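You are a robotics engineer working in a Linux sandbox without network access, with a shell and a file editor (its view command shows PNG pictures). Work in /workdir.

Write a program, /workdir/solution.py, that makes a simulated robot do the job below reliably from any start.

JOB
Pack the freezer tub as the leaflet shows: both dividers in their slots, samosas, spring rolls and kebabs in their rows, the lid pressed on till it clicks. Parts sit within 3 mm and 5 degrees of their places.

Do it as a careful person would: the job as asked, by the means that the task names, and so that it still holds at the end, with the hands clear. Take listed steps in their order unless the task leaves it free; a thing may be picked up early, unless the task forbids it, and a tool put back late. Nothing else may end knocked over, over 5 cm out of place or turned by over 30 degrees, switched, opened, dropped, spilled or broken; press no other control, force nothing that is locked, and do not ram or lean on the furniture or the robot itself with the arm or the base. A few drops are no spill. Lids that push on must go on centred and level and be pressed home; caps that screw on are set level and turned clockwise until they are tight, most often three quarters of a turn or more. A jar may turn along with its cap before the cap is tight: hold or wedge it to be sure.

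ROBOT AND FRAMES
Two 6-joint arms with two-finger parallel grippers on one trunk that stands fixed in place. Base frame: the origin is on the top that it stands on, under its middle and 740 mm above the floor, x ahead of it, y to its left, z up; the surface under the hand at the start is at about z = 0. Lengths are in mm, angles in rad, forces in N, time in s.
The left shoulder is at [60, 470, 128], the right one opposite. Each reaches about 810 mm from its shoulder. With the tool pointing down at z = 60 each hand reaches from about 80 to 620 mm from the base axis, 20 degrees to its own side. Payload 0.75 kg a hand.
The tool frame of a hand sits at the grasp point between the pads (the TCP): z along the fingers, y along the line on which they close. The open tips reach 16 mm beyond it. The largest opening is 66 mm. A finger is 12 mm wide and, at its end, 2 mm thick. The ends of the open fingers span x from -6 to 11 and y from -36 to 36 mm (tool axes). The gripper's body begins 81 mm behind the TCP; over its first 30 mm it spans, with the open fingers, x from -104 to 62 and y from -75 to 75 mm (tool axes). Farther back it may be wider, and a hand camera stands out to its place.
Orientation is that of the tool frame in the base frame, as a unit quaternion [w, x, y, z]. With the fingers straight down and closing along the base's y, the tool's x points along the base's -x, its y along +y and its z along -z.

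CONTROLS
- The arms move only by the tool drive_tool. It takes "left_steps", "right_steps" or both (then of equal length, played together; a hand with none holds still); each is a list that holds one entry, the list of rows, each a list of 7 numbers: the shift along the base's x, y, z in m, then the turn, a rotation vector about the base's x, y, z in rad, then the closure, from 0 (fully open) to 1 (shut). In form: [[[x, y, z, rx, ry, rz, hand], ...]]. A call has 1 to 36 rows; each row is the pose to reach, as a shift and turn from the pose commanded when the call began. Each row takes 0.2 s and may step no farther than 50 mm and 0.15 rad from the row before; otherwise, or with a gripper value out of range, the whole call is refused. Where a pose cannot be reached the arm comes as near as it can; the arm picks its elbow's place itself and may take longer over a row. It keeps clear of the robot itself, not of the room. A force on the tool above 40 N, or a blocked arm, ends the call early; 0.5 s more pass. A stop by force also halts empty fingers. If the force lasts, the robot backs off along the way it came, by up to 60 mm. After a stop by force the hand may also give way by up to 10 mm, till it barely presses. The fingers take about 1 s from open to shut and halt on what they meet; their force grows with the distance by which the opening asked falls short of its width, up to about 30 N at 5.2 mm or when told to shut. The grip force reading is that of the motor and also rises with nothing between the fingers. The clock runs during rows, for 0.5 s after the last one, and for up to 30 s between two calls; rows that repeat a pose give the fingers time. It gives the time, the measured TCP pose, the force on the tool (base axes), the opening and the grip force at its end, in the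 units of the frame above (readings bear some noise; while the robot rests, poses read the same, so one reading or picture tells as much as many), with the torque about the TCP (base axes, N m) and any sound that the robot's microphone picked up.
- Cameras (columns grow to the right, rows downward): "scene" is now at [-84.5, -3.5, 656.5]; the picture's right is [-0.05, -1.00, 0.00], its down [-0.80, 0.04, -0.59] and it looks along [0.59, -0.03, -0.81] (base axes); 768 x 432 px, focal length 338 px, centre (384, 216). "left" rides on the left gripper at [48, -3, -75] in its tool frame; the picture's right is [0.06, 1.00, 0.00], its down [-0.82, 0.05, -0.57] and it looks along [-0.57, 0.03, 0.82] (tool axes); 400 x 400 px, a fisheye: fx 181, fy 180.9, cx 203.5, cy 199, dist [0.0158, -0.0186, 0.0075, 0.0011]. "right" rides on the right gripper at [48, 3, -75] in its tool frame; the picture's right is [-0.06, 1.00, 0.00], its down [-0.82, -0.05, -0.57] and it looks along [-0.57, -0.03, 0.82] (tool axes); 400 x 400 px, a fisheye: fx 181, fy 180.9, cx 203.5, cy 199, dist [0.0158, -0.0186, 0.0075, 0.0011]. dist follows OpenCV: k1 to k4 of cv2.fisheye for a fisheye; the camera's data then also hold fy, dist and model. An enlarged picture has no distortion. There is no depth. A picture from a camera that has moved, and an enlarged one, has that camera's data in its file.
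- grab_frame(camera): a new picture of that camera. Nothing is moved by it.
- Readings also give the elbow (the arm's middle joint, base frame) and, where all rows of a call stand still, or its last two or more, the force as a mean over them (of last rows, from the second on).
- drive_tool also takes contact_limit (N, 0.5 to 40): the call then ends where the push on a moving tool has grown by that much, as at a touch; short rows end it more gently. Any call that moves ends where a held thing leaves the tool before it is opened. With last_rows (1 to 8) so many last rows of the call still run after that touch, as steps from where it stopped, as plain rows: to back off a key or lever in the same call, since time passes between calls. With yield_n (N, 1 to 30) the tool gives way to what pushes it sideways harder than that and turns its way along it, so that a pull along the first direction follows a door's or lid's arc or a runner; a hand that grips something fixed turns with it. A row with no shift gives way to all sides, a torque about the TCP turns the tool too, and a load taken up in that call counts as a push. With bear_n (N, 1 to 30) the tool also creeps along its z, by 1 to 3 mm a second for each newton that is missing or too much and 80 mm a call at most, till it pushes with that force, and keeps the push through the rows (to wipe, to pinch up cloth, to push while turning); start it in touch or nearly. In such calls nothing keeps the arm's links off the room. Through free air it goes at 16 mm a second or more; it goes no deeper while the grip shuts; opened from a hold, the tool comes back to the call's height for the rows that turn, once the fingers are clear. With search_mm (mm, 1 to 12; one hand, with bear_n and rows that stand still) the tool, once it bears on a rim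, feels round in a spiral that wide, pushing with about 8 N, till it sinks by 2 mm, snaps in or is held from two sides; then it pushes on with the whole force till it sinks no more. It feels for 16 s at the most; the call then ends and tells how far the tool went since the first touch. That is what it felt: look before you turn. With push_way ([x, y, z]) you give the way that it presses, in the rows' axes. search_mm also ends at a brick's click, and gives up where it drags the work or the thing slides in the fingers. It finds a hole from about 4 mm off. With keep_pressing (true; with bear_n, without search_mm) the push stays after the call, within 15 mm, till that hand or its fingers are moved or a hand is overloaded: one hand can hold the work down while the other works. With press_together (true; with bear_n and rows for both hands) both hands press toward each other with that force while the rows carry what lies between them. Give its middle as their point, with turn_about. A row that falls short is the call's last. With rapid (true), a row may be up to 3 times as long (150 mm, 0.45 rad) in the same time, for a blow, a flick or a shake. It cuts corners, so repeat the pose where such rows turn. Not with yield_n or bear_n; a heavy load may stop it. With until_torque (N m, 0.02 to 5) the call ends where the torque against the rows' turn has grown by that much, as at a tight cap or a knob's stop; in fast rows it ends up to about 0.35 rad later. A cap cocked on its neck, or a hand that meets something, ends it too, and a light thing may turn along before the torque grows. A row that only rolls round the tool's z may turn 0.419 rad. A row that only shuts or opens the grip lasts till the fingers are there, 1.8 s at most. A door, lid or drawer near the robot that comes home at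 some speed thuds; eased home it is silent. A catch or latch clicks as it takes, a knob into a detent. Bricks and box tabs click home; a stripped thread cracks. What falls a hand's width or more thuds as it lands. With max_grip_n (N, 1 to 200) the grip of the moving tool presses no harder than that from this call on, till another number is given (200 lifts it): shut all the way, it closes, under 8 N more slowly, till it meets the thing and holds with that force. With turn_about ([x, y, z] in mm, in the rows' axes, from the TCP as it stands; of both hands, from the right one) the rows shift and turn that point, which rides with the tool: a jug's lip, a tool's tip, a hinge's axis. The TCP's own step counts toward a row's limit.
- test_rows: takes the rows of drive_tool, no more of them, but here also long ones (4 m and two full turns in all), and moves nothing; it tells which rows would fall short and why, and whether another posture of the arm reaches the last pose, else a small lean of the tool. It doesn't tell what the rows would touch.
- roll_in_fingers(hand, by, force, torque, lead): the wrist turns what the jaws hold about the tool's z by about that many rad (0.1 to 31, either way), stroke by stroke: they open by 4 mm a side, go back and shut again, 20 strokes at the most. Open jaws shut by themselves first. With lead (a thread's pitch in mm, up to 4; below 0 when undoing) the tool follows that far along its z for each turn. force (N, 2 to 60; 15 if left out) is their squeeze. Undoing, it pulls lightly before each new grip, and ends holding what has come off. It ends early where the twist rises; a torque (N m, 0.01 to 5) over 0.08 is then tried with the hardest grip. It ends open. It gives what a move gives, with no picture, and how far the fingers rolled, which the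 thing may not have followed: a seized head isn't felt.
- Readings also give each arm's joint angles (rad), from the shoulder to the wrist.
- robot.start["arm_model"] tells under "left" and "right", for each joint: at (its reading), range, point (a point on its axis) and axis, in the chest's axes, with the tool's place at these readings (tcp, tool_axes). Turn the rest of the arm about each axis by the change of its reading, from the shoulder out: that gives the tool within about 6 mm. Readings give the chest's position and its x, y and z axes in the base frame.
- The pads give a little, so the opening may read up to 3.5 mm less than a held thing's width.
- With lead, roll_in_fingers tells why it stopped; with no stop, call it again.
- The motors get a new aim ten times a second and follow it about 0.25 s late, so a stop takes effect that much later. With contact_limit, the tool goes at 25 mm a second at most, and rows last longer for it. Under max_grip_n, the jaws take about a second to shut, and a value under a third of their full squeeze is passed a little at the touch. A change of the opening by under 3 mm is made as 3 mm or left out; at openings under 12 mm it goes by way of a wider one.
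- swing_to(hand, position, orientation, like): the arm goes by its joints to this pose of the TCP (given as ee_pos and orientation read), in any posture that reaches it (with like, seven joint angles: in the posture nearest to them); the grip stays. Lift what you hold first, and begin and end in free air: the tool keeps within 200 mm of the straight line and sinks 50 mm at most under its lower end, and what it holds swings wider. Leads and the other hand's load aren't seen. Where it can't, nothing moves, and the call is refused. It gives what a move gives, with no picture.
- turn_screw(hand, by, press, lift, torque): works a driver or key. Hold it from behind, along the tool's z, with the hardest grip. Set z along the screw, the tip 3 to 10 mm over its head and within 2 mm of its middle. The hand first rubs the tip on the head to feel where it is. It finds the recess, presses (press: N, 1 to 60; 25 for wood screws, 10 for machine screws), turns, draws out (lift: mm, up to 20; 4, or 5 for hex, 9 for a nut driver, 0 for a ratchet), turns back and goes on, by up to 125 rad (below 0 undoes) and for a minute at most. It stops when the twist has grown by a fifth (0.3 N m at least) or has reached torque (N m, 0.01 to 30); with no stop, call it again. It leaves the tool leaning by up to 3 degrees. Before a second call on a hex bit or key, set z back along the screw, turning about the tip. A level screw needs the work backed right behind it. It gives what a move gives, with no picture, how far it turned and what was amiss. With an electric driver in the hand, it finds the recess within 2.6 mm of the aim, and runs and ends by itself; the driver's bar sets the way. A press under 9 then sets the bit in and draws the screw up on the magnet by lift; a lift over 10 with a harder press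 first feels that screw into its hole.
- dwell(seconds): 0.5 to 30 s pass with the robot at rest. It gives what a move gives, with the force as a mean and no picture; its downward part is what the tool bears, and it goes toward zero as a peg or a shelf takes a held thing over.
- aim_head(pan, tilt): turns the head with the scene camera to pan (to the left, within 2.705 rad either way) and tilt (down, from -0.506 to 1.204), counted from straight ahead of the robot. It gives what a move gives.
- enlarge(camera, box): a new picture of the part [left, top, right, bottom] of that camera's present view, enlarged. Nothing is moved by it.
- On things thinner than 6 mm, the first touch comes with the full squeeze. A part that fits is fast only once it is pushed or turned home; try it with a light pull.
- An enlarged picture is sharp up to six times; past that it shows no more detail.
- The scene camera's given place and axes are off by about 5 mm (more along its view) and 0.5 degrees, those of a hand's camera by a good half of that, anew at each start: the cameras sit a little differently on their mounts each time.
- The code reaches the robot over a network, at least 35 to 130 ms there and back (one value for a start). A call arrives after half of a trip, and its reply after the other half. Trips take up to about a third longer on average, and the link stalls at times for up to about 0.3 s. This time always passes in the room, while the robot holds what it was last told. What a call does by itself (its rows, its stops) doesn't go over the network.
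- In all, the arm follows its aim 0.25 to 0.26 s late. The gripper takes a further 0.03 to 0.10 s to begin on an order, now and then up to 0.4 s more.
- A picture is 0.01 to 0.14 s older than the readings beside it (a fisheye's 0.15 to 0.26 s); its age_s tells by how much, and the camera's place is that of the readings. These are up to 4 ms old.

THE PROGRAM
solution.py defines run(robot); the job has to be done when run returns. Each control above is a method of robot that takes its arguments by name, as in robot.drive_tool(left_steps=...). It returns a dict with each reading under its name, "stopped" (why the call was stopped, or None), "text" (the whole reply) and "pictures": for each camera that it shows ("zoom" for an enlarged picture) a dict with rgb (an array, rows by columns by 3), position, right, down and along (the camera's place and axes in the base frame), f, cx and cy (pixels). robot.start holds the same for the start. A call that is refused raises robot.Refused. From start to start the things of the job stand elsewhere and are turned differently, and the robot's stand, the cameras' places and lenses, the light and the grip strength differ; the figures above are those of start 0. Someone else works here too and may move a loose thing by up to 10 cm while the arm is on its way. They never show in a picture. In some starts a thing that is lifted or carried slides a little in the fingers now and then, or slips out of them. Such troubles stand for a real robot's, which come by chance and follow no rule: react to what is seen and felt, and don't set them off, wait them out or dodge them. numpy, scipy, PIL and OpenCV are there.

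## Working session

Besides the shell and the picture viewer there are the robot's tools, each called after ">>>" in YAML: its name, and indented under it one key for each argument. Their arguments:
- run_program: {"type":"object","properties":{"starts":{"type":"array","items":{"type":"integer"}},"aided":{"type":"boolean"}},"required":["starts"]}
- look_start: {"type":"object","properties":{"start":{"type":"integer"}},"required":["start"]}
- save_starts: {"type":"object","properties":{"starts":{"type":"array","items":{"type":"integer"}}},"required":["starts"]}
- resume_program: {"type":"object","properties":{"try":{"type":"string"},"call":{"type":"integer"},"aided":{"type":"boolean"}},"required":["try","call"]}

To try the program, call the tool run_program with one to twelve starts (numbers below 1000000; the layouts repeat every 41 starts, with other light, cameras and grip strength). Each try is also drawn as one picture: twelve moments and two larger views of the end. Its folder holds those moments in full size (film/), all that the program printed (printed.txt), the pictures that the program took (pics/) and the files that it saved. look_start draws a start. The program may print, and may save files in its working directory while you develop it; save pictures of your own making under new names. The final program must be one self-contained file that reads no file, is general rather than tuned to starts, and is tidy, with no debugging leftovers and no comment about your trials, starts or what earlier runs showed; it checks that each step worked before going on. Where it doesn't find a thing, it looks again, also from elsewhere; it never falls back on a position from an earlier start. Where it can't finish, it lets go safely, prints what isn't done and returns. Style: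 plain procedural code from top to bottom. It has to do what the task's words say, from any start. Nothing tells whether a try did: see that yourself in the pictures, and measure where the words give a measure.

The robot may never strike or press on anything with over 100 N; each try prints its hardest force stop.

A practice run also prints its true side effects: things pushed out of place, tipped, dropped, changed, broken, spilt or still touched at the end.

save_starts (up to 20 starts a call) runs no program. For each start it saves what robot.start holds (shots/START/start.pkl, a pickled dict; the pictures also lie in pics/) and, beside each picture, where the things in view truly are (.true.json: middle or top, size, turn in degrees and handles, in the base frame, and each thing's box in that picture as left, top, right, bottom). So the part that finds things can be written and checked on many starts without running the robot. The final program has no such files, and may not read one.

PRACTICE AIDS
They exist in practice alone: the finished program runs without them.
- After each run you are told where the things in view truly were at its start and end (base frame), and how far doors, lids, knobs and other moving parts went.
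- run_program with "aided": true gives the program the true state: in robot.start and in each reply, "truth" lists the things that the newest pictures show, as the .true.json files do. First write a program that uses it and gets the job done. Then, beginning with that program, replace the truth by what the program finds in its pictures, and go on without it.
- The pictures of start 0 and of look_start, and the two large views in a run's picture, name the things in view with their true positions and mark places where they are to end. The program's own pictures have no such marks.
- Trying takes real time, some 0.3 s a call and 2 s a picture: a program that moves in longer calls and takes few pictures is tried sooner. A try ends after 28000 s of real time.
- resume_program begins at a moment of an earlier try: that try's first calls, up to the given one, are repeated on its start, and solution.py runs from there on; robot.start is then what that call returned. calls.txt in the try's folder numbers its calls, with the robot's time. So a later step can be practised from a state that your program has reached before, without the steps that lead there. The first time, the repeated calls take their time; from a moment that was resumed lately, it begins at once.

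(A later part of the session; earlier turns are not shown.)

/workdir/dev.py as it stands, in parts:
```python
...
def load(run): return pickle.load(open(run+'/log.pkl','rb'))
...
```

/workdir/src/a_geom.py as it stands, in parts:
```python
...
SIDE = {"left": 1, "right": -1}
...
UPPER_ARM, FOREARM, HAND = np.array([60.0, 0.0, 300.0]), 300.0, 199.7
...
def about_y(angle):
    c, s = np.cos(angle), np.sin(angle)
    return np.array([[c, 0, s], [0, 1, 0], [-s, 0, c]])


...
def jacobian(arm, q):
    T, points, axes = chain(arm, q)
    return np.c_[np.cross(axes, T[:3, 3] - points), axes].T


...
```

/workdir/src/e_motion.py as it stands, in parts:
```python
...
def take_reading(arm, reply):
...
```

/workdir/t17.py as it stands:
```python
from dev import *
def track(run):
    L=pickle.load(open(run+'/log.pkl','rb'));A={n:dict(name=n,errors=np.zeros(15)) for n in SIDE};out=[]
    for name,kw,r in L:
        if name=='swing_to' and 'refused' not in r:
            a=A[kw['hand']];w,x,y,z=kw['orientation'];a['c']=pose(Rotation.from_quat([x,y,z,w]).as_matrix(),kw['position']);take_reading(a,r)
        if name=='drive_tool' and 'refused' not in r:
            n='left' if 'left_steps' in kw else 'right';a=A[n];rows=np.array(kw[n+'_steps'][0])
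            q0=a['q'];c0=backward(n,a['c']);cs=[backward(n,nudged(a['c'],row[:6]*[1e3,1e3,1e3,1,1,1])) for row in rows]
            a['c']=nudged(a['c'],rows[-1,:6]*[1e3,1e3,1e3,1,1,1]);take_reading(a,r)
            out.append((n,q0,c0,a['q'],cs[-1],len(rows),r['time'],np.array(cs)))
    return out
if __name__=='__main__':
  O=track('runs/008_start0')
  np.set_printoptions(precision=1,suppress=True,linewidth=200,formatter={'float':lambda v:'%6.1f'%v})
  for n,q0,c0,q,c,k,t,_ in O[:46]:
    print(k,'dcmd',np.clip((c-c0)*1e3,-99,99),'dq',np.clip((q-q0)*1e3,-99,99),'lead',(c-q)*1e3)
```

>>> run_program:
  starts: [0]
  aided: true

```text
start 0: the program ran to its end; ended at 50 s after 44 calls; force stops 0; side effects: none; picture: runs/009_start0/film.png
truly, at the start (base frame, mm): freezer tub middle [402.0, -8.0, 33.0], turned -90.0 degrees; teal divider middle [245.0, -8.0, 38.0], turned -90.0 degrees; teal divider middle [205.0, -8.0, 38.0], turned -90.0 degrees; samosa middle [146.0, 318.0, 11.0], turned -133.0 degrees; samosa middle [397.0, 280.0, 23.0], turned -31.0 degrees; samosa middle [534.0, 360.0, 14.0], turned 36.0 degrees; spring roll middle [435.0, 380.0, 24.0], turned -87.0 degrees; spring roll middle [355.0, 393.0, 24.0], turned -88.0 degrees; spring roll middle [153.0, 148.0, 12.0], turned -115.0 degrees; spring roll middle [306.0, 267.0, 24.0], turned -93.0 degrees; kebab middle [465.0, 187.0, 21.0], turned -90.0 degrees; kebab middle [385.0, 187.0, 21.0], turned -20.0 degrees; kebab middle [155.0, 63.0, 9.0], turned 179.0 degrees; kebab middle [237.0, 274.0, 21.0], turned -31.0 degrees; clear lid middle [378.0, -304.0, 27.0], turned 0.0 degrees; yellow napkin middle [386.0, -594.0, 18.0], its own corners [[355.0, -617.0, 1.0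], [272.0, -558.0, 13.0], [461.0, -622.0, 18.0], [483.0, -660.0, 1.0]], 20% lying open
truly, at the end (base frame, mm): freezer tub middle [402.0, -8.0, 33.0], turned -90.0 degrees; teal divider middle [245.0, -8.0, 38.0], turned -90.0 degrees; teal divider middle [205.0, -8.0, 38.0], turned -90.0 degrees; samosa middle [146.0, 318.0, 11.0], turned -133.0 degrees; samosa middle [397.0, 280.0, 23.0], turned -31.0 degrees; samosa middle [534.0, 360.0, 14.0], turned 36.0 degrees; spring roll middle [435.0, 380.0, 24.0], turned -87.0 degrees; spring roll middle [355.0, 393.0, 24.0], turned -88.0 degrees; spring roll middle [153.0, 148.0, 12.0], turned -115.0 degrees; spring roll middle [306.0, 267.0, 24.0], turned -93.0 degrees; kebab middle [465.0, 187.0, 21.0], turned -90.0 degrees; kebab middle [385.0, 187.0, 21.0], turned -20.0 degrees; kebab middle [155.0, 63.0, 9.0], turned 179.0 degrees; kebab middle [237.0, 274.0, 21.0], turned -31.0 degrees; clear lid middle [378.0, -304.0, 27.0], turned 0.0 degrees; blue prep board middle [350.0, 0.0, 6.0], turned -90.0 degrees
calls 45 pics 0 cpu 1
```

```bash
cd /workdir && cat runs/009_start0/o.txt; python - <<'E'
import pickle
L=pickle.load(open('/workdir/runs/009_start0/log.pkl','rb'))
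print(L[-1][2]['text']);print(L[-1][2].keys())
E
```

```text
move  [  1.5  -7.3   3.1   2.0  -6.6   3.9] q [  1.7   2.5   1.9   1.5   2.6   1.5] [ -1.5   0.1  -1.8]
dwell [  1.4  -8.9   4.0   1.9  -8.8   3.7] q [  1.9   4.1   1.0   1.6   4.8   1.7] [ -1.7  -0.0  -2.3]
dwell [  1.7  -9.2   2.7   1.9  -7.2   4.0] q [  1.6   4.4   2.3   1.6   3.2   1.4] [ -1.6  -0.1  -2.8]
dwell [  0.5  -8.9   0.9   4.8  -5.7   4.5] q [  2.7   4.1   4.1  -1.3   1.7   0.9] [ -1.7  -0.2  -3.2]
dwell [  0.5  -9.1  -0.4   3.3  -5.6   4.7] q [  2.7   4.3   5.4   0.2   1.6   0.7] [ -2.1  -0.2  -3.7]
zero1 [  0.5  -9.2  -0.6   3.3  -5.3   4.7] q [  2.7   4.4   5.6   0.2   1.3   0.7] [ -2.1  -0.2  -3.8]
zero1 [  0.4  -9.0  -1.6   3.3  -4.5   4.5] q [  2.9   4.2   6.6   0.2   0.5   0.9] [ -2.2  -0.2  -4.0]
zero1 [  0.4  -9.1  -2.1   3.3  -3.9   4.5] q [  2.9   4.3   7.1   0.2  -0.1   0.9] [ -2.2  -0.2  -4.2]
zero1 [  0.4  -9.1  -2.1   3.3  -3.9   4.5] q [  2.9   4.3   7.1   0.2  -0.1   0.9] [ -2.2  -0.2  -4.2]
zero1 [  0.2  -8.9  -2.8   3.3  -3.4   4.4] q [  3.0   4.1   7.8   0.2  -0.6   1.0] [ -2.3  -0.2  -4.3]
zero8 [  0.3 -10.7  -1.1   3.3  -6.1   4.4] q [  3.0   5.9   6.1   0.2   2.1   1.0] [ -2.4  -0.3  -4.7]
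zero8 [  0.4 -11.7  -0.6   3.3  -5.7   4.5] q [  2.9   6.9   5.6   0.2   1.7   0.8] [ -2.2  -0.2  -5.0]
zero8 [  0.4 -11.8  -1.3   3.3  -4.8   4.5] q [  2.9   7.0   6.3   0.2   0.8   0.8] [ -2.2  -0.2  -5.3]
dwell [  0.3 -11.7  -2.3   3.3  -4.0   4.4] q [  3.0   6.9   7.3   0.2   0.0   1.0] [ -2.3  -0.2  -5.5]
dwell [  0.8 -10.6  -4.3   3.3  -3.0   5.0] q [  2.4   5.8   9.3   0.2  -1.0   0.4] [ -2.3  -0.6  -5.6]
pit+2 [  0.7 -10.4  -4.7   3.3  -0.8   4.8] q [  2.6   5.6   9.7   0.2  -1.2   0.6] [ -2.4  -0.6  -5.6]
pit+2 [  1.3 -11.5  -3.5   1.8  -0.3   5.6] q [  2.0   6.7   8.5   1.7   0.3  -0.2] [ -2.4  -0.6  -5.8]
pit+2 [  1.3 -11.2  -5.1   1.8   3.0   5.6] q [  2.0   6.4  10.1   1.7  -1.0  -0.2] [ -2.5  -0.7  -6.1]
pit+2 [  0.4 -11.8  -4.5   1.8   4.9   4.7] q [  2.9   7.0   9.5   1.7  -0.9   0.6] [ -2.7  -0.3  -6.2]
pit+2 [ -0.0 -12.1  -4.3   3.2   5.6   4.1] q [  3.3   7.3   9.3   0.3   0.4   1.3] [ -2.8  -0.5  -6.3]
pit+2 [ -0.2 -11.9  -4.9   3.2   8.1   4.0] q [  3.4   7.1   9.9   0.3  -0.1   1.4] [ -2.9  -0.5  -6.4]
pit+2 [  0.1 -12.0  -5.3   0.2   2.1  -1.3] q [  3.1   7.2  10.3   3.3   7.9   6.7] [ -4.4  -1.4  -6.5]
pit+2 [  0.2 -13.0  -3.6   0.1   0.6  -1.3] q [  3.1   8.2   8.6   3.4  11.4   6.7] [ -4.6  -1.6  -6.5]
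pit-2 [  0.3 -12.8  -4.3   0.1  -0.9  -1.2] q [  3.0   8.0   9.3   3.4  10.9   6.5] [ -4.6  -1.7  -6.6]
pit-2 [  0.3 -12.9  -4.5   0.1  -2.6  -1.2] q [  3.0   8.1   9.5   3.4  10.6   6.5] [ -4.6  -1.7  -6.7]
pit-2 [  0.1 -12.7  -5.2   0.1  -4.1  -1.3] q [  3.1   7.9  10.2   3.4  10.1   6.7] [ -4.7  -1.7  -6.8]
pit-2 [  0.3 -12.9  -4.7   0.2  -3.5  -1.2] q [  3.0   8.1   9.7   3.3   7.5   6.5] [ -4.2  -1.3  -6.8]
pit-2 [  0.3 -13.0  -5.0   0.2  -5.2  -1.2] q [  3.0   8.2  10.0   3.3   7.2   6.5] [ -4.2  -1.3  -6.9]
pit-2 [  0.3 -13.0  -5.0   0.2  -7.2  -1.2] q [  3.0   8.2  10.0   3.3   7.2   6.5] [ -4.2  -1.3  -6.9]
pit-2 [  0.3 -13.5  -4.1   0.2  -9.6  -1.2] q [  3.0   8.7   9.1   3.3   7.6   6.5] [ -4.1  -1.2  -6.9]
pit-2 [  0.3 -12.4  -5.8   0.2  -8.1  -1.2] q [  3.0   7.6  10.8   3.3   4.1   6.6] [ -3.9  -1.0  -6.9]
y+0.5 [  0.6 -11.9  -7.0   0.2  -7.5  -0.9] q [  3.4   8.5   9.7   3.3   4.3   7.0] [ -3.9  -0.7  -7.0]
y+0.5 [  0.9 -10.9  -8.7   0.2  -6.8  -0.6] q [  3.8   8.8   9.3   3.3   4.5   7.4] [ -4.0  -0.5  -7.0]
y+0.5 [  1.0  -8.9 -11.6   1.6  -4.5  -0.7] q [  4.4   8.2   9.9   1.9   3.1   8.2] [ -3.9  -0.4  -6.9]
y+0.5 [  1.7  -8.0 -12.7   1.6  -4.3   0.1] q [  4.4   8.7   8.7   1.9   3.7   8.2] [ -3.8  -0.3  -6.8]
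y+0.5 [  2.5  -6.7 -13.5   0.2  -3.3   1.1] q [  4.3   8.7   7.3   3.3   3.7   7.8] [ -3.7   0.1  -6.4]
y+0.5 [  2.8  -6.4 -15.7   0.2  -1.5   1.4] q [  4.7   9.8   7.2   3.3   2.7   8.3] [ -3.7   0.4  -6.9]
y+0.5 [  0.8  -9.4  -8.7   1.6  -4.1  -0.8] q [  7.4  14.1  -2.0   1.9   6.2  11.2] [ -3.4   2.2  -6.3]
y+0.5 [  2.1  -7.4 -11.9   0.2  -1.4   0.7] q [  6.8  13.6  -1.1   3.2   4.4  10.4] [ -3.3   2.3  -6.3]
grip  [  2.3  -7.6 -11.3  -2.6  -1.8   1.2] q [  6.7  13.8  -1.7   6.1   4.8   9.9] [ -3.6   2.7  -6.2]
grip  [  1.9  -9.6  -8.6   0.3   0.3   0.4] q [  7.1  15.8  -4.4   3.2   2.7  10.7] [ -2.6   3.2  -6.4]
grip  [  2.1  -8.0 -11.5  -1.2   0.3   0.9] q [  6.8  14.2  -1.5   4.6   2.7  10.2] [ -3.2   2.8  -6.5]
time: 50.3
left_ee_pos: [355.1, 468.3, 258.6]
left_orientation: [-0.006, 0.0, 1.0, 0.002]
left_force: [0.6, -0.3, -0.3]
left_mean force: [0.02, -0.08, 0.04]
left_torque: [0.01, 0.01, 0.0]
left_gripper_width: 65.9
left_grasp_force: 0.0
left_joint angles: [0.007, -0.201, 0.0, 1.689, -0.003, 1.665, 0.007]
left_elbow: [59.2, 470.0, 434.1]
right_ee_pos: [396.8, -117.2, 123.5]
right_orientation: [-0.007, 0.002, 1.0, -0.004]
right_force: [-4.6, -4.6, -1.2]
right_mean force: [-3.54, -3.81, -0.76]
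right_torque: [0.11, -0.05, -0.02]
right_gripper_width: 30.0
right_grasp_force: 0.0
right_joint angles: [0.806, 0.49, 0.0, 1.218, 0.005, 1.45, 0.808]
right_elbow: [193.8, -329.9, 364.9]
right joints allow a turn about the tool's z of: [2.094, -3.84]
chest position: [0.1, -0.2, 128.0]
chest axes: [[1.0, 0.0, 0.0], [0.0, 1.0, 0.0], [0.0, 0.0, 1.0]]
head pan, tilt: [-0.047, 0.935]
dict_keys(['stopped', 'text', 'time', 'left_ee_pos', 'left_orientation', 'left_force', 'left_mean force', 'left_torque', 'left_gripper_width', 'left_grasp_force', 'left_joint angles', 'left_elbow', 'right_ee_pos', 'right_orientation', 'right_force', 'right_mean force', 'right_torque', 'right_gripper_width', 'right_grasp_force', 'right_joint angles', 'right_elbow', "right joints allow a turn about the tool's z of", 'chest position', 'chest axes', 'head pan, tilt', 'truth', 'pictures'])
```

```bash
cd /workdir && cat > t18.py <<'E'
from dev import *
L=pickle.load(open('runs/009_start0/log.pkl','rb'));a=dict(name='right',errors=np.zeros(15))
np.set_printoptions(linewidth=200,formatter={'float':lambda v:'%6.2f'%v})
for i,(name,kw,r) in enumerate(L[3:]):
    take_reading(a,r);J=jacobian('right',a['q']);J[:3]/=1000
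    F=np.r_[r.get('right_mean force',r['right_force']),r['right_torque']]
    print(i,name[:5],'%5.1f'%r['time'],'tau',-J.T@F,np.array(r['right_joint angles'])[[0,1,3,4,5,6]].tolist(),r['right_ee_pos'])
L=pickle.load(open('runs/008_start0/log.pkl','rb'));print({k:v for k,v in L[0][2]['pictures']['right'].items()})
E
python t18.py
```

```text
0 drive   7.2 tau [ -0.40   0.86   0.73  -0.19   0.06  -0.00] [0.801, 0.478, 1.222, 0.002, 1.449, 0.799] [398.5, -119.9, 128.2]
1 dwell   8.8 tau [ -0.01   0.95   0.86  -0.04   0.18   0.02] [0.801, 0.48, 1.223, 0.002, 1.449, 0.799] [398.3, -120.0, 127.7]
2 dwell  10.4 tau [ -0.03   0.90   0.78  -0.03   0.13   0.03] [0.801, 0.48, 1.223, 0.002, 1.447, 0.799] [398.4, -120.1, 127.2]
3 dwell  12.0 tau [ -0.01   0.67   0.57   0.01   0.07   0.06] [0.801, 0.48, 1.225, 0.002, 1.447, 0.799] [398.3, -120.2, 126.8]
4 dwell  13.6 tau [  0.03   0.65   0.42   0.00  -0.03   0.00] [0.801, 0.48, 1.225, 0.002, 1.447, 0.799] [397.9, -120.2, 126.3]
5 drive  14.4 tau [  0.07   0.46   0.36   0.00   0.01   0.00] [0.803, 0.48, 1.225, 0.002, 1.447, 0.799] [397.9, -120.2, 126.2]
6 drive  15.2 tau [ -0.00   0.57   0.36   0.02  -0.07   0.01] [0.803, 0.48, 1.225, 0.002, 1.447, 0.799] [397.8, -120.2, 126.0]
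7 drive  16.0 tau [  0.11   0.55   0.30   0.00  -0.09  -0.02] [0.803, 0.48, 1.227, 0.002, 1.447, 0.799] [397.8, -120.2, 125.8]
8 drive  16.8 tau [  0.08   0.58   0.38   0.02  -0.03  -0.02] [0.803, 0.48, 1.227, 0.002, 1.447, 0.799] [397.8, -120.2, 125.8]
9 drive  17.6 tau [  0.13   0.50   0.13   0.03  -0.20   0.00] [0.803, 0.482, 1.227, 0.002, 1.447, 0.799] [397.7, -120.2, 125.7]
10 drive  19.8 tau [  0.07   0.45   0.21   0.01  -0.12   0.03] [0.803, 0.482, 1.227, 0.002, 1.447, 0.799] [397.6, -120.3, 125.3]
11 drive  22.0 tau [  0.05   0.39   0.16   0.00  -0.09   0.01] [0.803, 0.482, 1.227, 0.002, 1.447, 0.799] [397.8, -120.2, 125.0]
12 drive  24.2 tau [  0.08   0.44   0.16   0.05  -0.10  -0.00] [0.803, 0.482, 1.229, 0.002, 1.447, 0.799] [397.8, -120.2, 124.7]
13 dwell  25.8 tau [  0.03   0.21  -0.02   0.04  -0.17  -0.00] [0.803, 0.482, 1.229, 0.002, 1.447, 0.799] [397.7, -120.2, 124.5]
14 dwell  27.4 tau [ -0.05   0.20  -0.08  -0.03  -0.20   0.00] [0.803, 0.483, 1.229, 0.002, 1.445, 0.799] [397.7, -120.6, 124.4]
15 drive  28.2 tau [ -0.09   0.13   0.11   0.00   0.01   0.02] [0.803, 0.483, 1.229, 0.002, 1.445, 0.799] [397.6, -120.6, 124.4]
16 drive  29.0 tau [  0.13   0.84   1.48   0.09   0.74   0.04] [0.803, 0.483, 1.229, 0.002, 1.445, 0.799] [397.6, -120.6, 124.2]
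17 drive  29.8 tau [ -0.10   0.66   1.18  -0.05   0.56  -0.04] [0.803, 0.483, 1.23, 0.002, 1.445, 0.799] [397.5, -120.7, 123.9]
18 drive  30.6 tau [  0.03   0.69   1.06  -0.01   0.46  -0.01] [0.803, 0.483, 1.23, 0.002, 1.445, 0.799] [397.3, -120.3, 123.8]
19 drive  31.4 tau [ -0.20   0.17   0.09  -0.09   0.10   0.03] [0.803, 0.483, 1.23, 0.002, 1.445, 0.799] [397.2, -120.5, 123.7]
20 drive  32.2 tau [ -0.05   0.17  -0.07  -0.06  -0.06   0.01] [0.803, 0.483, 1.23, 0.002, 1.445, 0.799] [397.1, -120.5, 123.6]
21 drive  33.0 tau [ -0.04   0.68   0.26  -0.04  -0.06   0.00] [0.803, 0.483, 1.23, 0.005, 1.452, 0.805] [395.6, -121.4, 123.5]
22 drive  33.8 tau [  0.04   0.15   0.35  -0.05   0.21   0.00] [0.803, 0.483, 1.23, 0.003, 1.454, 0.805] [395.4, -121.6, 123.5]
23 drive  34.6 tau [ -0.14  -0.06   0.20  -0.11   0.15  -0.02] [0.803, 0.483, 1.232, 0.003, 1.454, 0.805] [395.4, -121.7, 123.4]
24 drive  35.4 tau [  0.24   0.49   0.53   0.09   0.15   0.01] [0.803, 0.483, 1.232, 0.003, 1.454, 0.805] [395.4, -121.7, 123.3]
25 drive  36.2 tau [  0.07  -0.01  -0.49   0.05  -0.34   0.01] [0.803, 0.483, 1.232, 0.003, 1.454, 0.805] [395.3, -121.7, 123.2]
26 drive  37.0 tau [ -0.07  -0.07   0.25  -0.07   0.16   0.01] [0.803, 0.483, 1.232, 0.003, 1.452, 0.805] [395.8, -121.3, 123.2]
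27 drive  37.8 tau [  0.29   0.26   0.24   0.10   0.01   0.02] [0.803, 0.483, 1.232, 0.003, 1.45, 0.805] [395.8, -121.3, 123.1]
28 drive  38.6 tau [  0.31  -0.48  -0.60   0.06  -0.31   0.02] [0.803, 0.483, 1.232, 0.003, 1.45, 0.805] [395.8, -121.3, 123.1]
29 drive  39.5 tau [ -0.27  -0.16  -0.56  -0.15  -0.46   0.01] [0.803, 0.483, 1.232, 0.003, 1.45, 0.805] [395.9, -121.2, 123.1]
30 drive  40.2 tau [ -0.61  -0.20  -0.40  -0.26  -0.33   0.02] [0.803, 0.483, 1.232, 0.003, 1.449, 0.805] [396.1, -121.0, 123.1]
31 drive  41.0 tau [  0.15  -0.17  -0.74   0.03  -0.61   0.00] [0.803, 0.483, 1.23, 0.003, 1.449, 0.805] [396.1, -120.7, 123.0]
32 drive  41.9 tau [  0.14  -0.77  -2.05   0.02  -1.32  -0.03] [0.803, 0.483, 1.23, 0.003, 1.449, 0.806] [396.0, -120.5, 123.0]
33 drive  42.6 tau [ -0.12  -0.38  -1.80  -0.08  -1.31  -0.01] [0.803, 0.483, 1.23, 0.003, 1.449, 0.806] [396.1, -120.4, 123.1]
34 drive  43.5 tau [  0.10  -0.68  -1.93  -0.05  -1.27  -0.06] [0.805, 0.485, 1.23, 0.003, 1.449, 0.806] [396.2, -120.3, 123.2]
35 drive  44.2 tau [  0.08  -0.46  -1.88  -0.01  -1.29  -0.01] [0.805, 0.485, 1.229, 0.003, 1.449, 0.806] [396.3, -119.9, 123.6]
36 drive  45.0 tau [ -0.14  -0.96  -2.31  -0.09  -1.40   0.03] [0.805, 0.487, 1.227, 0.003, 1.449, 0.806] [396.3, -119.6, 123.1]
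37 drive  45.9 tau [ -0.10  -1.14  -2.35  -0.05  -1.31  -0.01] [0.806, 0.49, 1.22, 0.003, 1.45, 0.808] [396.6, -117.8, 123.7]
38 drive  46.7 tau [ -0.60  -1.05  -2.08  -0.26  -1.10   0.01] [0.806, 0.49, 1.218, 0.003, 1.45, 0.808] [396.7, -117.7, 123.7]
39 drive  47.9 tau [  0.08  -0.14  -1.02   0.06  -0.78  -0.00] [0.806, 0.49, 1.218, 0.005, 1.45, 0.808] [396.4, -117.3, 123.8]
40 drive  49.1 tau [ -0.03   0.04  -0.41  -0.03  -0.45   0.01] [0.806, 0.49, 1.218, 0.005, 1.445, 0.808] [397.4, -116.8, 123.6]
41 drive  50.3 tau [  0.05  -0.28  -1.36  -0.03  -0.92  -0.02] [0.806, 0.49, 1.218, 0.005, 1.45, 0.808] [396.8, -117.2, 123.5]
{'position': array([348.50, -468.10, 279.50]), 'right': array([  0.05,   1.00,  -0.00]), 'down': array([  0.82,  -0.04,   0.56]), 'along': array([  0.56,  -0.03,  -0.83]), 'f': 181.0, 'cx': 203.5, 'cy': 199.0, 'fy': 180.9, 'dist': array([  0.02,  -0.02,   0.01,   0.00]), 'model': 'fisheye', 'age_s': 0.239}
```

```bash
cd /workdir && cat > t19.py <<'E'
from t17 import *
np.set_printoptions(precision=1,suppress=True,linewidth=200)
for runs in (['008_start0'],['008_start10'],['007_start%d'%s for s in()]):
  for n in SIDE:
    O=[o for r in runs for o in track('runs/'+r) if o[0]==n and o[5]>2]
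    if not O: continue
    print(runs,n,len(O))
    for j in range(6):
        X=[];Y=[]
        for _,q0,c0,q,c,k,t,cs in O:
            d=cs[-1][j]-cs[-4][j]
            if abs(d)<0.004 or abs(q[j]-q0[j])<.01: continue
            s=np.sign(cs[-1][j]-cs[-3][j]);r=(UPPER_ARM @ about_y(q[1])[0] + FOREARM * np.sin(q[1] + q[2])) / 500-.9
            X.append([1,r,s,s*r]);Y.append((c-q)[j]*1e3)
        X=np.array(X);Y=np.array(Y);b=np.linalg.solve(X.T@X+np.diag([0,.1,0.01,.1]),X.T@Y);print('  ',j,len(Y),b,(Y-X@b).std().round(1))
E
python t19.py
```

```text
['008_start0'] left 33
   0 1 [-0.  0.  0.  0.] 0.0
   1 28 [-14.9 -13.3  11.1   2.1] 1.9
   2 33 [-10.2  -3.    8.4   1.1] 2.6
   3 1 [-1.6  0.   0.  -0. ] 0.0
   4 31 [1.  2.1 3.9 3.3] 2.8
   5 7 [-0.9  0.2 -0.4  3.7] 1.0
['008_start0'] right 33
   0 1 [-0.7  0.   0.  -0. ] 0.0
   1 26 [-15.2 -13.4  12.1   6.8] 1.8
   2 33 [-9.6 -5.9  7.8 -0.7] 2.8
   3 1 [-1.7  0.   0.  -0. ] 0.0
   4 33 [0.9 3.1 2.3 1.7] 2.9
   5 7 [-0.7 -2.   0.9  0.7] 2.0
['008_start10'] left 33
   0 1 [5.4 0.  0.  0. ] 0.0
   1 27 [-17.2 -16.8  12.3   8.5] 2.7
   2 33 [-7.8 -0.9  6.3 -6.3] 3.4
   3 1 [-3.7  0.   0.  -0. ] 0.0
   4 32 [-0.2 -1.3  1.6 -9.7] 3.0
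   5 10 [-1.1 -8.6  1.9 -3.3] 3.0
['008_start10'] right 33
   0 1 [-6.9  0.   0.  -0. ] 0.0
   1 26 [-16.5 -19.1  10.7   5.9] 2.6
   2 33 [-8.7 -1.1  5.4 -6. ] 3.0
   3 1 [-0.6  0.   0.  -0. ] 0.0
   4 33 [ 1.1  0.8  2.9 -5.1] 3.4
   5 9 [ 0.2  4.8  2.4 -9.8] 2.5
```

```bash
cd /workdir && ls && wc -l src/*.py && cat src/a_geom.py src/b_vision.py
```

```text
__pycache__
an.py
base0.py
build.sh
dev.py
mont.py
pics
runs
shots
solution.py
src
start0
t1.py
t10.py
t11.py
t12.py
t13.py
t14.py
t15.py
t16.py
t17.py
t18.py
t19.py
t2.py
t3.py
t4.py
t5.py
t6.py
t7.py
t8.py
t9.py
tap.py
tmp
x1.py
x2.py
  135 src/a_geom.py
  222 src/b_vision.py
   80 src/c_things.py
   61 src/collect.py
   69 src/d_arm.py
  128 src/e_motion.py
   64 src/f_setup.py
  759 total
"""Pack the freezer tub: two dividers, three rows of food, then the lid.

Poses are 4 x 4 matrices in the base frame, in mm. The arms' readings are too coarse for the job, so
the cameras and the arms are first calibrated on the tub, and each part is then measured by fitting its
outline to the pictures: before the grasp, in the hand and at its place.
"""
import itertools

import cv2
import numpy as np
from scipy.optimize import least_squares
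from scipy.spatial import ConvexHull
from scipy.spatial.transform import Rotation

inv = np.linalg.inv
norm = np.linalg.norm
rad = np.radians
UP = np.array([0.0, 0.0, 1.0])


# ---------------------------------------------------------------- poses

def pose(turn=np.eye(3), place=(0, 0, 0)):
    T = np.eye(4)
    T[:3, :3], T[:3, 3] = turn, place
    return T


def spin(vector):
    return Rotation.from_rotvec(vector).as_matrix()


def flat_pose(x, y, z, yaw=0.0):
    return pose(spin(UP * yaw), (x, y, z))


def small_pose(step):
    return pose(spin(step[3:6]), step[:3])


def nudged(T, step):
    """T shifted along the base's axes and turned about its own origin."""
    return pose(spin(step[3:6]) @ T[:3, :3], T[:3, 3] + step[:3])


def raised(T, height):
    return pose(T[:3, :3], T[:3, 3] + UP * height)


def difference(A, B):
    """The step that nudges B to A."""
    return np.r_[A[:3, 3] - B[:3, 3], Rotation.from_matrix(A[:3, :3] @ B[:3, :3].T).as_rotvec()]


def apply(T, points):
    return np.asarray(points, float) @ T[:3, :3].T + T[:3, 3]


def yaw_of(T):
    return np.arctan2(T[1, 0] - T[0, 1], T[0, 0] + T[1, 1])


def tilt_of(T):
    return np.arccos(min(1.0, abs(T[2, 2])))


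def unit(vectors):
    return vectors / (norm(vectors, axis=-1, keepdims=True) + 1e-12)


def wrap(angle, period=2 * np.pi):
    return (angle + period / 2) % period - period / 2


def pointing_down(yaw=0.0, lean=(0.0, 0.0)):
    """Tool axes with the fingers down, turned by yaw and then leant about the base's x and y."""
    return spin([lean[0], lean[1], 0]) @ spin(UP * yaw) @ np.diag([-1.0, 1.0, -1.0])


# ---------------------------------------------------------------- the arms' geometry

SIDE = {"left": 1, "right": -1}
SHOULDER = {"left": np.array([60.0, 470.0, 128.0]), "right": np.array([60.0, -470.0, 128.0])}
UPPER_ARM, FOREARM, HAND = np.array([60.0, 0.0, 300.0]), 300.0, 199.7
JOINT_LOW = np.array([-3.05, -1.81, 0.04, -3.05, -1.83, -3.05])
JOINT_HIGH = np.array([3.05, 1.22, 3.10, 3.05, 2.19, 3.05])


def about_y(angle):
    c, s = np.cos(angle), np.sin(angle)
    return np.array([[c, 0, s], [0, 1, 0], [-s, 0, c]])


def about_z(angle):
    c, s = np.cos(angle), np.sin(angle)
    return np.array([[c, -s, 0], [s, c, 0], [0, 0, 1]])


def chain(arm, q):
    """The tool's pose at these joint angles, and a point and the direction of each joint's axis."""
    waist = about_z(q[0])
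    upper = waist @ about_y(q[1])
    fore = upper @ about_y(q[2])
    rolled = fore @ about_z(q[3])
    tool = rolled @ about_y(q[4]) @ about_z(q[5])
    elbow = SHOULDER[arm] + upper @ UPPER_ARM
    wrist = elbow + fore[:, 2] * FOREARM
    points = np.array([SHOULDER[arm], SHOULDER[arm], elbow, wrist, wrist, wrist])
    axes = np.array([UP, waist[:, 1], waist[:, 1], fore[:, 2], rolled[:, 1], tool[:, 2]])
    return pose(tool, wrist + tool[:, 2] * HAND), points, axes


def forward(arm, q):
    return chain(arm, q)[0]


def jacobian(arm, q):
    T, points, axes = chain(arm, q)
    return np.c_[np.cross(axes, T[:3, 3] - points), axes].T


def backward(arm, T):
    """Joint angles for a tool pose, with the elbow up; NaN where it is out of reach."""
    wrist = T[:3, 3] - T[:3, 2] * HAND - SHOULDER[arm]
    span, upper = norm(wrist), norm(UPPER_ARM)
    if not 100 < span < upper + FOREARM - 1:
        return np.full(6, np.nan)
    waist = np.arctan2(wrist[1], wrist[0])
    slope = np.arctan2(np.hypot(wrist[0], wrist[1]), wrist[2])
    rise = np.arccos((upper ** 2 + span ** 2 - FOREARM ** 2) / (2 * upper * span))
    drop = np.arccos((FOREARM ** 2 + span ** 2 - upper ** 2) / (2 * FOREARM * span))
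    shoulder = slope - rise - np.arctan2(UPPER_ARM[0], UPPER_ARM[2])
    rest = (about_z(waist) @ about_y(slope + drop)).T @ T[:3, :3]
    return np.array([waist, shoulder, slope + drop - shoulder, np.arctan2(rest[1, 2], rest[0, 2]),
                     np.arccos(np.clip(rest[2, 2], -1, 1)), np.arctan2(rest[2, 1], -rest[2, 0])])


# ---------------------------------------------------------------- pictures

WOOD = np.array([0.21, 0.33])


def project(picture, points):
    """Pixels of points that are given in the camera's frame."""
    flat, depth = points[..., :2], points[..., 2:]
    if picture.get("model") == "fisheye":
        radius = norm(flat, axis=-1, keepdims=True) + 1e-9
        angle = np.arctan2(radius, depth)
        flat = flat / radius * angle * np.polyval([*picture["dist"][::-1], 1], angle ** 2)
    else:
        flat = flat / np.maximum(depth, 1e-3)
    return flat * [picture["f"], picture.get("fy", picture["f"])] + [picture["cx"], picture["cy"]]


def pixels_of(picture, points):
    return project(picture, apply(inv(picture["eye"]), points))


def in_view(picture, pixels, rim=3):
    height, width = picture["rgb"].shape[:2]
    inside = (pixels > rim).all(-1) & (pixels < [width - rim, height - rim]).all(-1)
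    if picture.get("model") == "fisheye":
        inside &= norm(pixels - [picture["cx"], picture["cy"]], axis=-1) < 0.485 * width - rim
    return inside


def sample(image, pixels):
    return cv2.remap(image, pixels.astype(np.float32), None, cv2.INTER_LINEAR, borderMode=cv2.BORDER_REPLICATE)


def colours(rgb, blur):
    """Redness, yellowness and brightness on a log scale: the first two hardly change in a shadow."""
    log = np.log(cv2.GaussianBlur(rgb.astype(np.float32), (0, 0), blur) + 4)
    return log[..., 0] - log[..., 1], log[..., 1] - log[..., 2], log[..., 1]


def colour_cast(rgb):
    """The colour that this camera gives the wooden table."""
    red, yellow, light = colours(rgb, 1.5)
    hues = np.c_[red.ravel(), yellow.ravel()][(light.ravel() > 4.2) & (rgb.max(2).ravel() < 250)]
    wood = WOOD
    for width in (0.2, 0.12, 0.08):
        close = hues[norm(hues - wood, axis=1) < width]
        wood = np.median(close, 0) if len(close) else wood
    return wood


def ramp(values, zero, one):
    return np.clip((values - zero) / (one - zero), 0, 1)


def cue(picture, name):
    """An image that is high on the named material and low around it."""
    if name not in picture:
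        red, yellow, light = colours(picture["rgb"], 0.7 if name in ("bright", "dark") else 1.0)
        red, yellow = red - picture["cast"][0], yellow - picture["cast"][1]
        warm = ramp(red + yellow, -0.35, -0.08) * ramp(light, 2.9, 3.4)
        if name == "pastry":
            image = warm * ramp(yellow - 2 * red, 0.01, 0.11) * ramp(yellow, 0.75, 0.55)
        elif name == "meat":
            image = warm * ramp(red - 0.25 * yellow, 0.02, 0.11) * ramp(yellow, -0.25, -0.1)
            size = int(2.5 * picture["f"] / picture["range"]) * 2 + 1
            image = cv2.morphologyEx(image.astype(np.float32), cv2.MORPH_CLOSE,
                                     cv2.getStructuringElement(cv2.MORPH_ELLIPSE, (size, size)))
        elif name == "teal":
            image = ramp(yellow - red, 0.05, 0.45) * ramp(red, -0.3, -0.45)
        elif name == "mat":
            image = ramp(red + yellow, -0.15, -0.55)
        else:
            image = light * (2.5 if name == "bright" else -2.5)
        picture[name] = image.astype(np.float32)
    return picture[name]


def top_view(picture, name, height, corner, size, scale):
    """The cue as it would lie on a level plane; rows run along x and columns along y, from corner on."""
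    rows, columns = np.mgrid[:size[0], :size[1]]
    points = np.dstack([corner[0] + rows * scale, corner[1] + columns * scale, np.full(size, height)])
    pixels = pixels_of(picture, points)
    return np.where(in_view(picture, pixels, 0), sample(cue(picture, name), pixels), np.float32(np.nan))


# ---------------------------------------------------------------- outlines and fitting them

def box_points(x, y, z):
    return np.array(list(itertools.product(x, y, z)), float)


def block(points):
    """A convex body as its planes: a point lies inside where all of them give less than zero."""
    return np.unique(ConvexHull(points).equations.round(5), axis=0)


def moved_blocks(T, blocks):
    return [planes @ inv(T) for planes in blocks]


def hidden(origin, points, blocks, margin):
    """Which points a block hides from the origin."""
    covered = np.zeros(len(points), bool)
    for planes in blocks:
        start = planes[:, :3] @ origin + planes[:, 3] - margin
        slope = (points - origin) @ planes[:, :3].T + 1e-9
        cut = -start / slope
        covered |= np.where(slope < 0, cut, 0).max(1).clip(0) < np.where(slope > 0, cut, 1).min(1).clip(None, 1)
    return covered


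def line(start, end, step):
    """Points along an edge, each with the edge's direction. Seen from above, the thing lies on its left."""
    start, end = np.array(start, float), np.array(end, float)
    shares = np.linspace(0, 1, max(2, int(norm(end - start) / step) + 1))[:, None]
    return np.c_[start + shares * (end - start), np.tile(unit(end - start), (len(shares), 1))]


def rectangle(half_x, half_y, z, corner, step):
    turns = np.array([[1, 0, 0], [0, 1, 0], [-1, 0, 0], [0, -1, 0], [1, 0, 0]])
    half = np.array([half_x, half_y, 0])
    return np.vstack([line(out * half - along * (half - corner) + UP * z, out * half + along * (half - corner) + UP * z, step)
                      for out, along in zip(turns, turns[1:])])


def silhouette(points, M, count=60):
    """Points and directions along the outline of a convex body that lies at M in the camera's frame."""
    seen = apply(M, points)
    way = unit(unit(seen).mean(0))
    if (seen @ way).min() < 1:
        way = -M[:3, 2]
    across = unit(np.cross(way, [0.6, 0.8, 0]))
    flat = seen @ np.c_[np.cross(way, across), across] / np.maximum(seen @ way, 1)[:, None]
    ring = cv2.convexHull((flat * 1000).astype(np.float32), returnPoints=False).ravel()
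    ring = np.r_[ring, ring[0]]
    length = np.r_[0, np.cumsum(norm(np.diff(flat[ring], axis=0), axis=1))]
    marks = (np.arange(count) + 0.5) / count * length[-1]
    side = np.searchsorted(length, marks) - 1
    along = points[ring[side + 1]] - points[ring[side]]
    share = (marks - length[side]) / (length[side + 1] - length[side])
    return np.c_[points[ring[side]] + share[:, None] * along, unit(along)]


def find_edges(picture, name, edges, M, reach):
    """For the edge points in sight: where the cue drops most within reach (mm) of them, and by how much."""
    points = apply(M, edges[:, :3])
    at = project(picture, points)
    keep = in_view(picture, at) & (points[:, 2] > 0)
    keep[keep] = ~hidden(picture["eye"][:3, 3], apply(picture["eye"], points[keep]), picture["blocks"], 1.0 + reach / 3)
    edges, points, at = edges[keep], points[keep], at[keep]
    if not len(edges):
        return np.zeros((0, 9))
    out = unit(project(picture, points + 0.1 * edges[:, 3:] @ M[:3, :3].T) - at) @ [[0, 1], [-1, 0]]
    scale = picture["f"] / norm(points, axis=1)
    width = np.maximum(reach * scale, 2.0)
    steps = np.linspace(-1, 1, 41)
    spots = at[:, None] + (width[:, None] * steps)[..., None] * out[:, None]
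    gap = (np.maximum(1.2, width / 8)[:, None] * out)[:, None]
    drop = sample(cue(picture, name), spots - gap) - sample(cue(picture, name), spots + gap)
    best = (drop * (1 - 0.3 * steps ** 2)).argmax(1)
    rows = np.arange(len(best))
    strength = drop[rows, best] * (np.abs(steps[best]) < 1)
    return np.c_[edges[:, :3], spots[rows, best], out, np.maximum(0.5, 0.3 * scale), strength]


def align(views, placed, x, reaches):
    """Refine the unknowns x, each about 1 at most, so that outlines lie on the edges in pictures.

    A view is a picture and an outline; placed(x) gives each outline's pose in its camera's frame.
    Returns the unknowns and the share of the outlines that was found.
    """
    for reach in reaches:
        found = [np.vstack([find_edges(picture, name, edges, M, reach) for name, edges in outline(M)])
                 for (picture, outline), M in zip(views, placed(x))]

        def misses(values):
            return np.concatenate([((project(picture, apply(M, f[:, :3])) - f[:, 3:5]) * f[:, 5:7]).sum(1) / f[:, 7]
                                   for (picture, _), M, f in zip(views, placed(values), found)])

        trust = ramp(np.vstack(found)[:, 8], 0.08, 0.3)
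        start, miss = x, misses(x)
        slopes = np.array([misses(x + 1e-3 * step) - miss for step in np.eye(len(x))]).T / 1e-3
        spread = max(1.0, reach / 1.5)
        for width in (3, 2, 1.5, 1.5):
            left = (miss + slopes @ (x - start)) / spread
            weights = 0.3 * trust / (1 + (left / width) ** 2) / spread ** 2
            x = np.linalg.solve(slopes.T @ (slopes * weights[:, None]) + np.eye(len(x)),
                                slopes.T @ (weights * (slopes @ start - miss)))
    good = (trust > 0.5) & (np.abs(misses(x)) < 3)
    return x, good.sum() / max(len(good), 20)


def locate(pictures, outline, T, spread, reaches):
    """A thing's pose, from a guess T that is off by about spread (shifts and turns, base axes)."""
    eyes = [inv(picture["eye"]) for picture in pictures]
    x, share = align([(picture, outline) for picture in pictures],
                     lambda x: [eye @ nudged(T, x * spread) for eye in eyes], np.zeros(6), reaches)
    return nudged(T, x * spread), share


def find_rectangle(picture, name, half, height, middle, yaws, inside, outside):
    """Search for a level rectangle along whose sides the cue is higher just inside than just outside."""
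    scale, cells = 2.0, 300
    half = np.round(np.array(half) / scale).astype(int)
    best, found = -1, None
    for yaw in yaws:
        frame = flat_pose(*middle[:2], 0, yaw)
        cue(picture, name)
        view = top_view(dict(picture, eye=inv(frame) @ picture["eye"]), name, height, (-cells, -cells), (cells, cells), scale)
        score = np.zeros_like(view)
        for axis, sign in itertools.product((0, 1), (1, -1)):
            drop = np.roll(view, sign * round(inside / scale), axis) - np.roll(view, -sign * round(outside / scale), axis)
            length = 2 * half[1 - axis] - 7
            drop = cv2.blur(np.nan_to_num(drop).clip(0, 0.6), (1, length) if axis else (length, 1))
            score += np.roll(drop, -sign * half[axis], axis)
        score = score[half[0]:-half[0], half[1]:-half[1]]
        if score.max() > best:
            spot = (np.unravel_index(score.argmax(), score.shape) + half) * scale - cells
            best, found = score.max(), frame @ flat_pose(*spot, 0)
    return found
```

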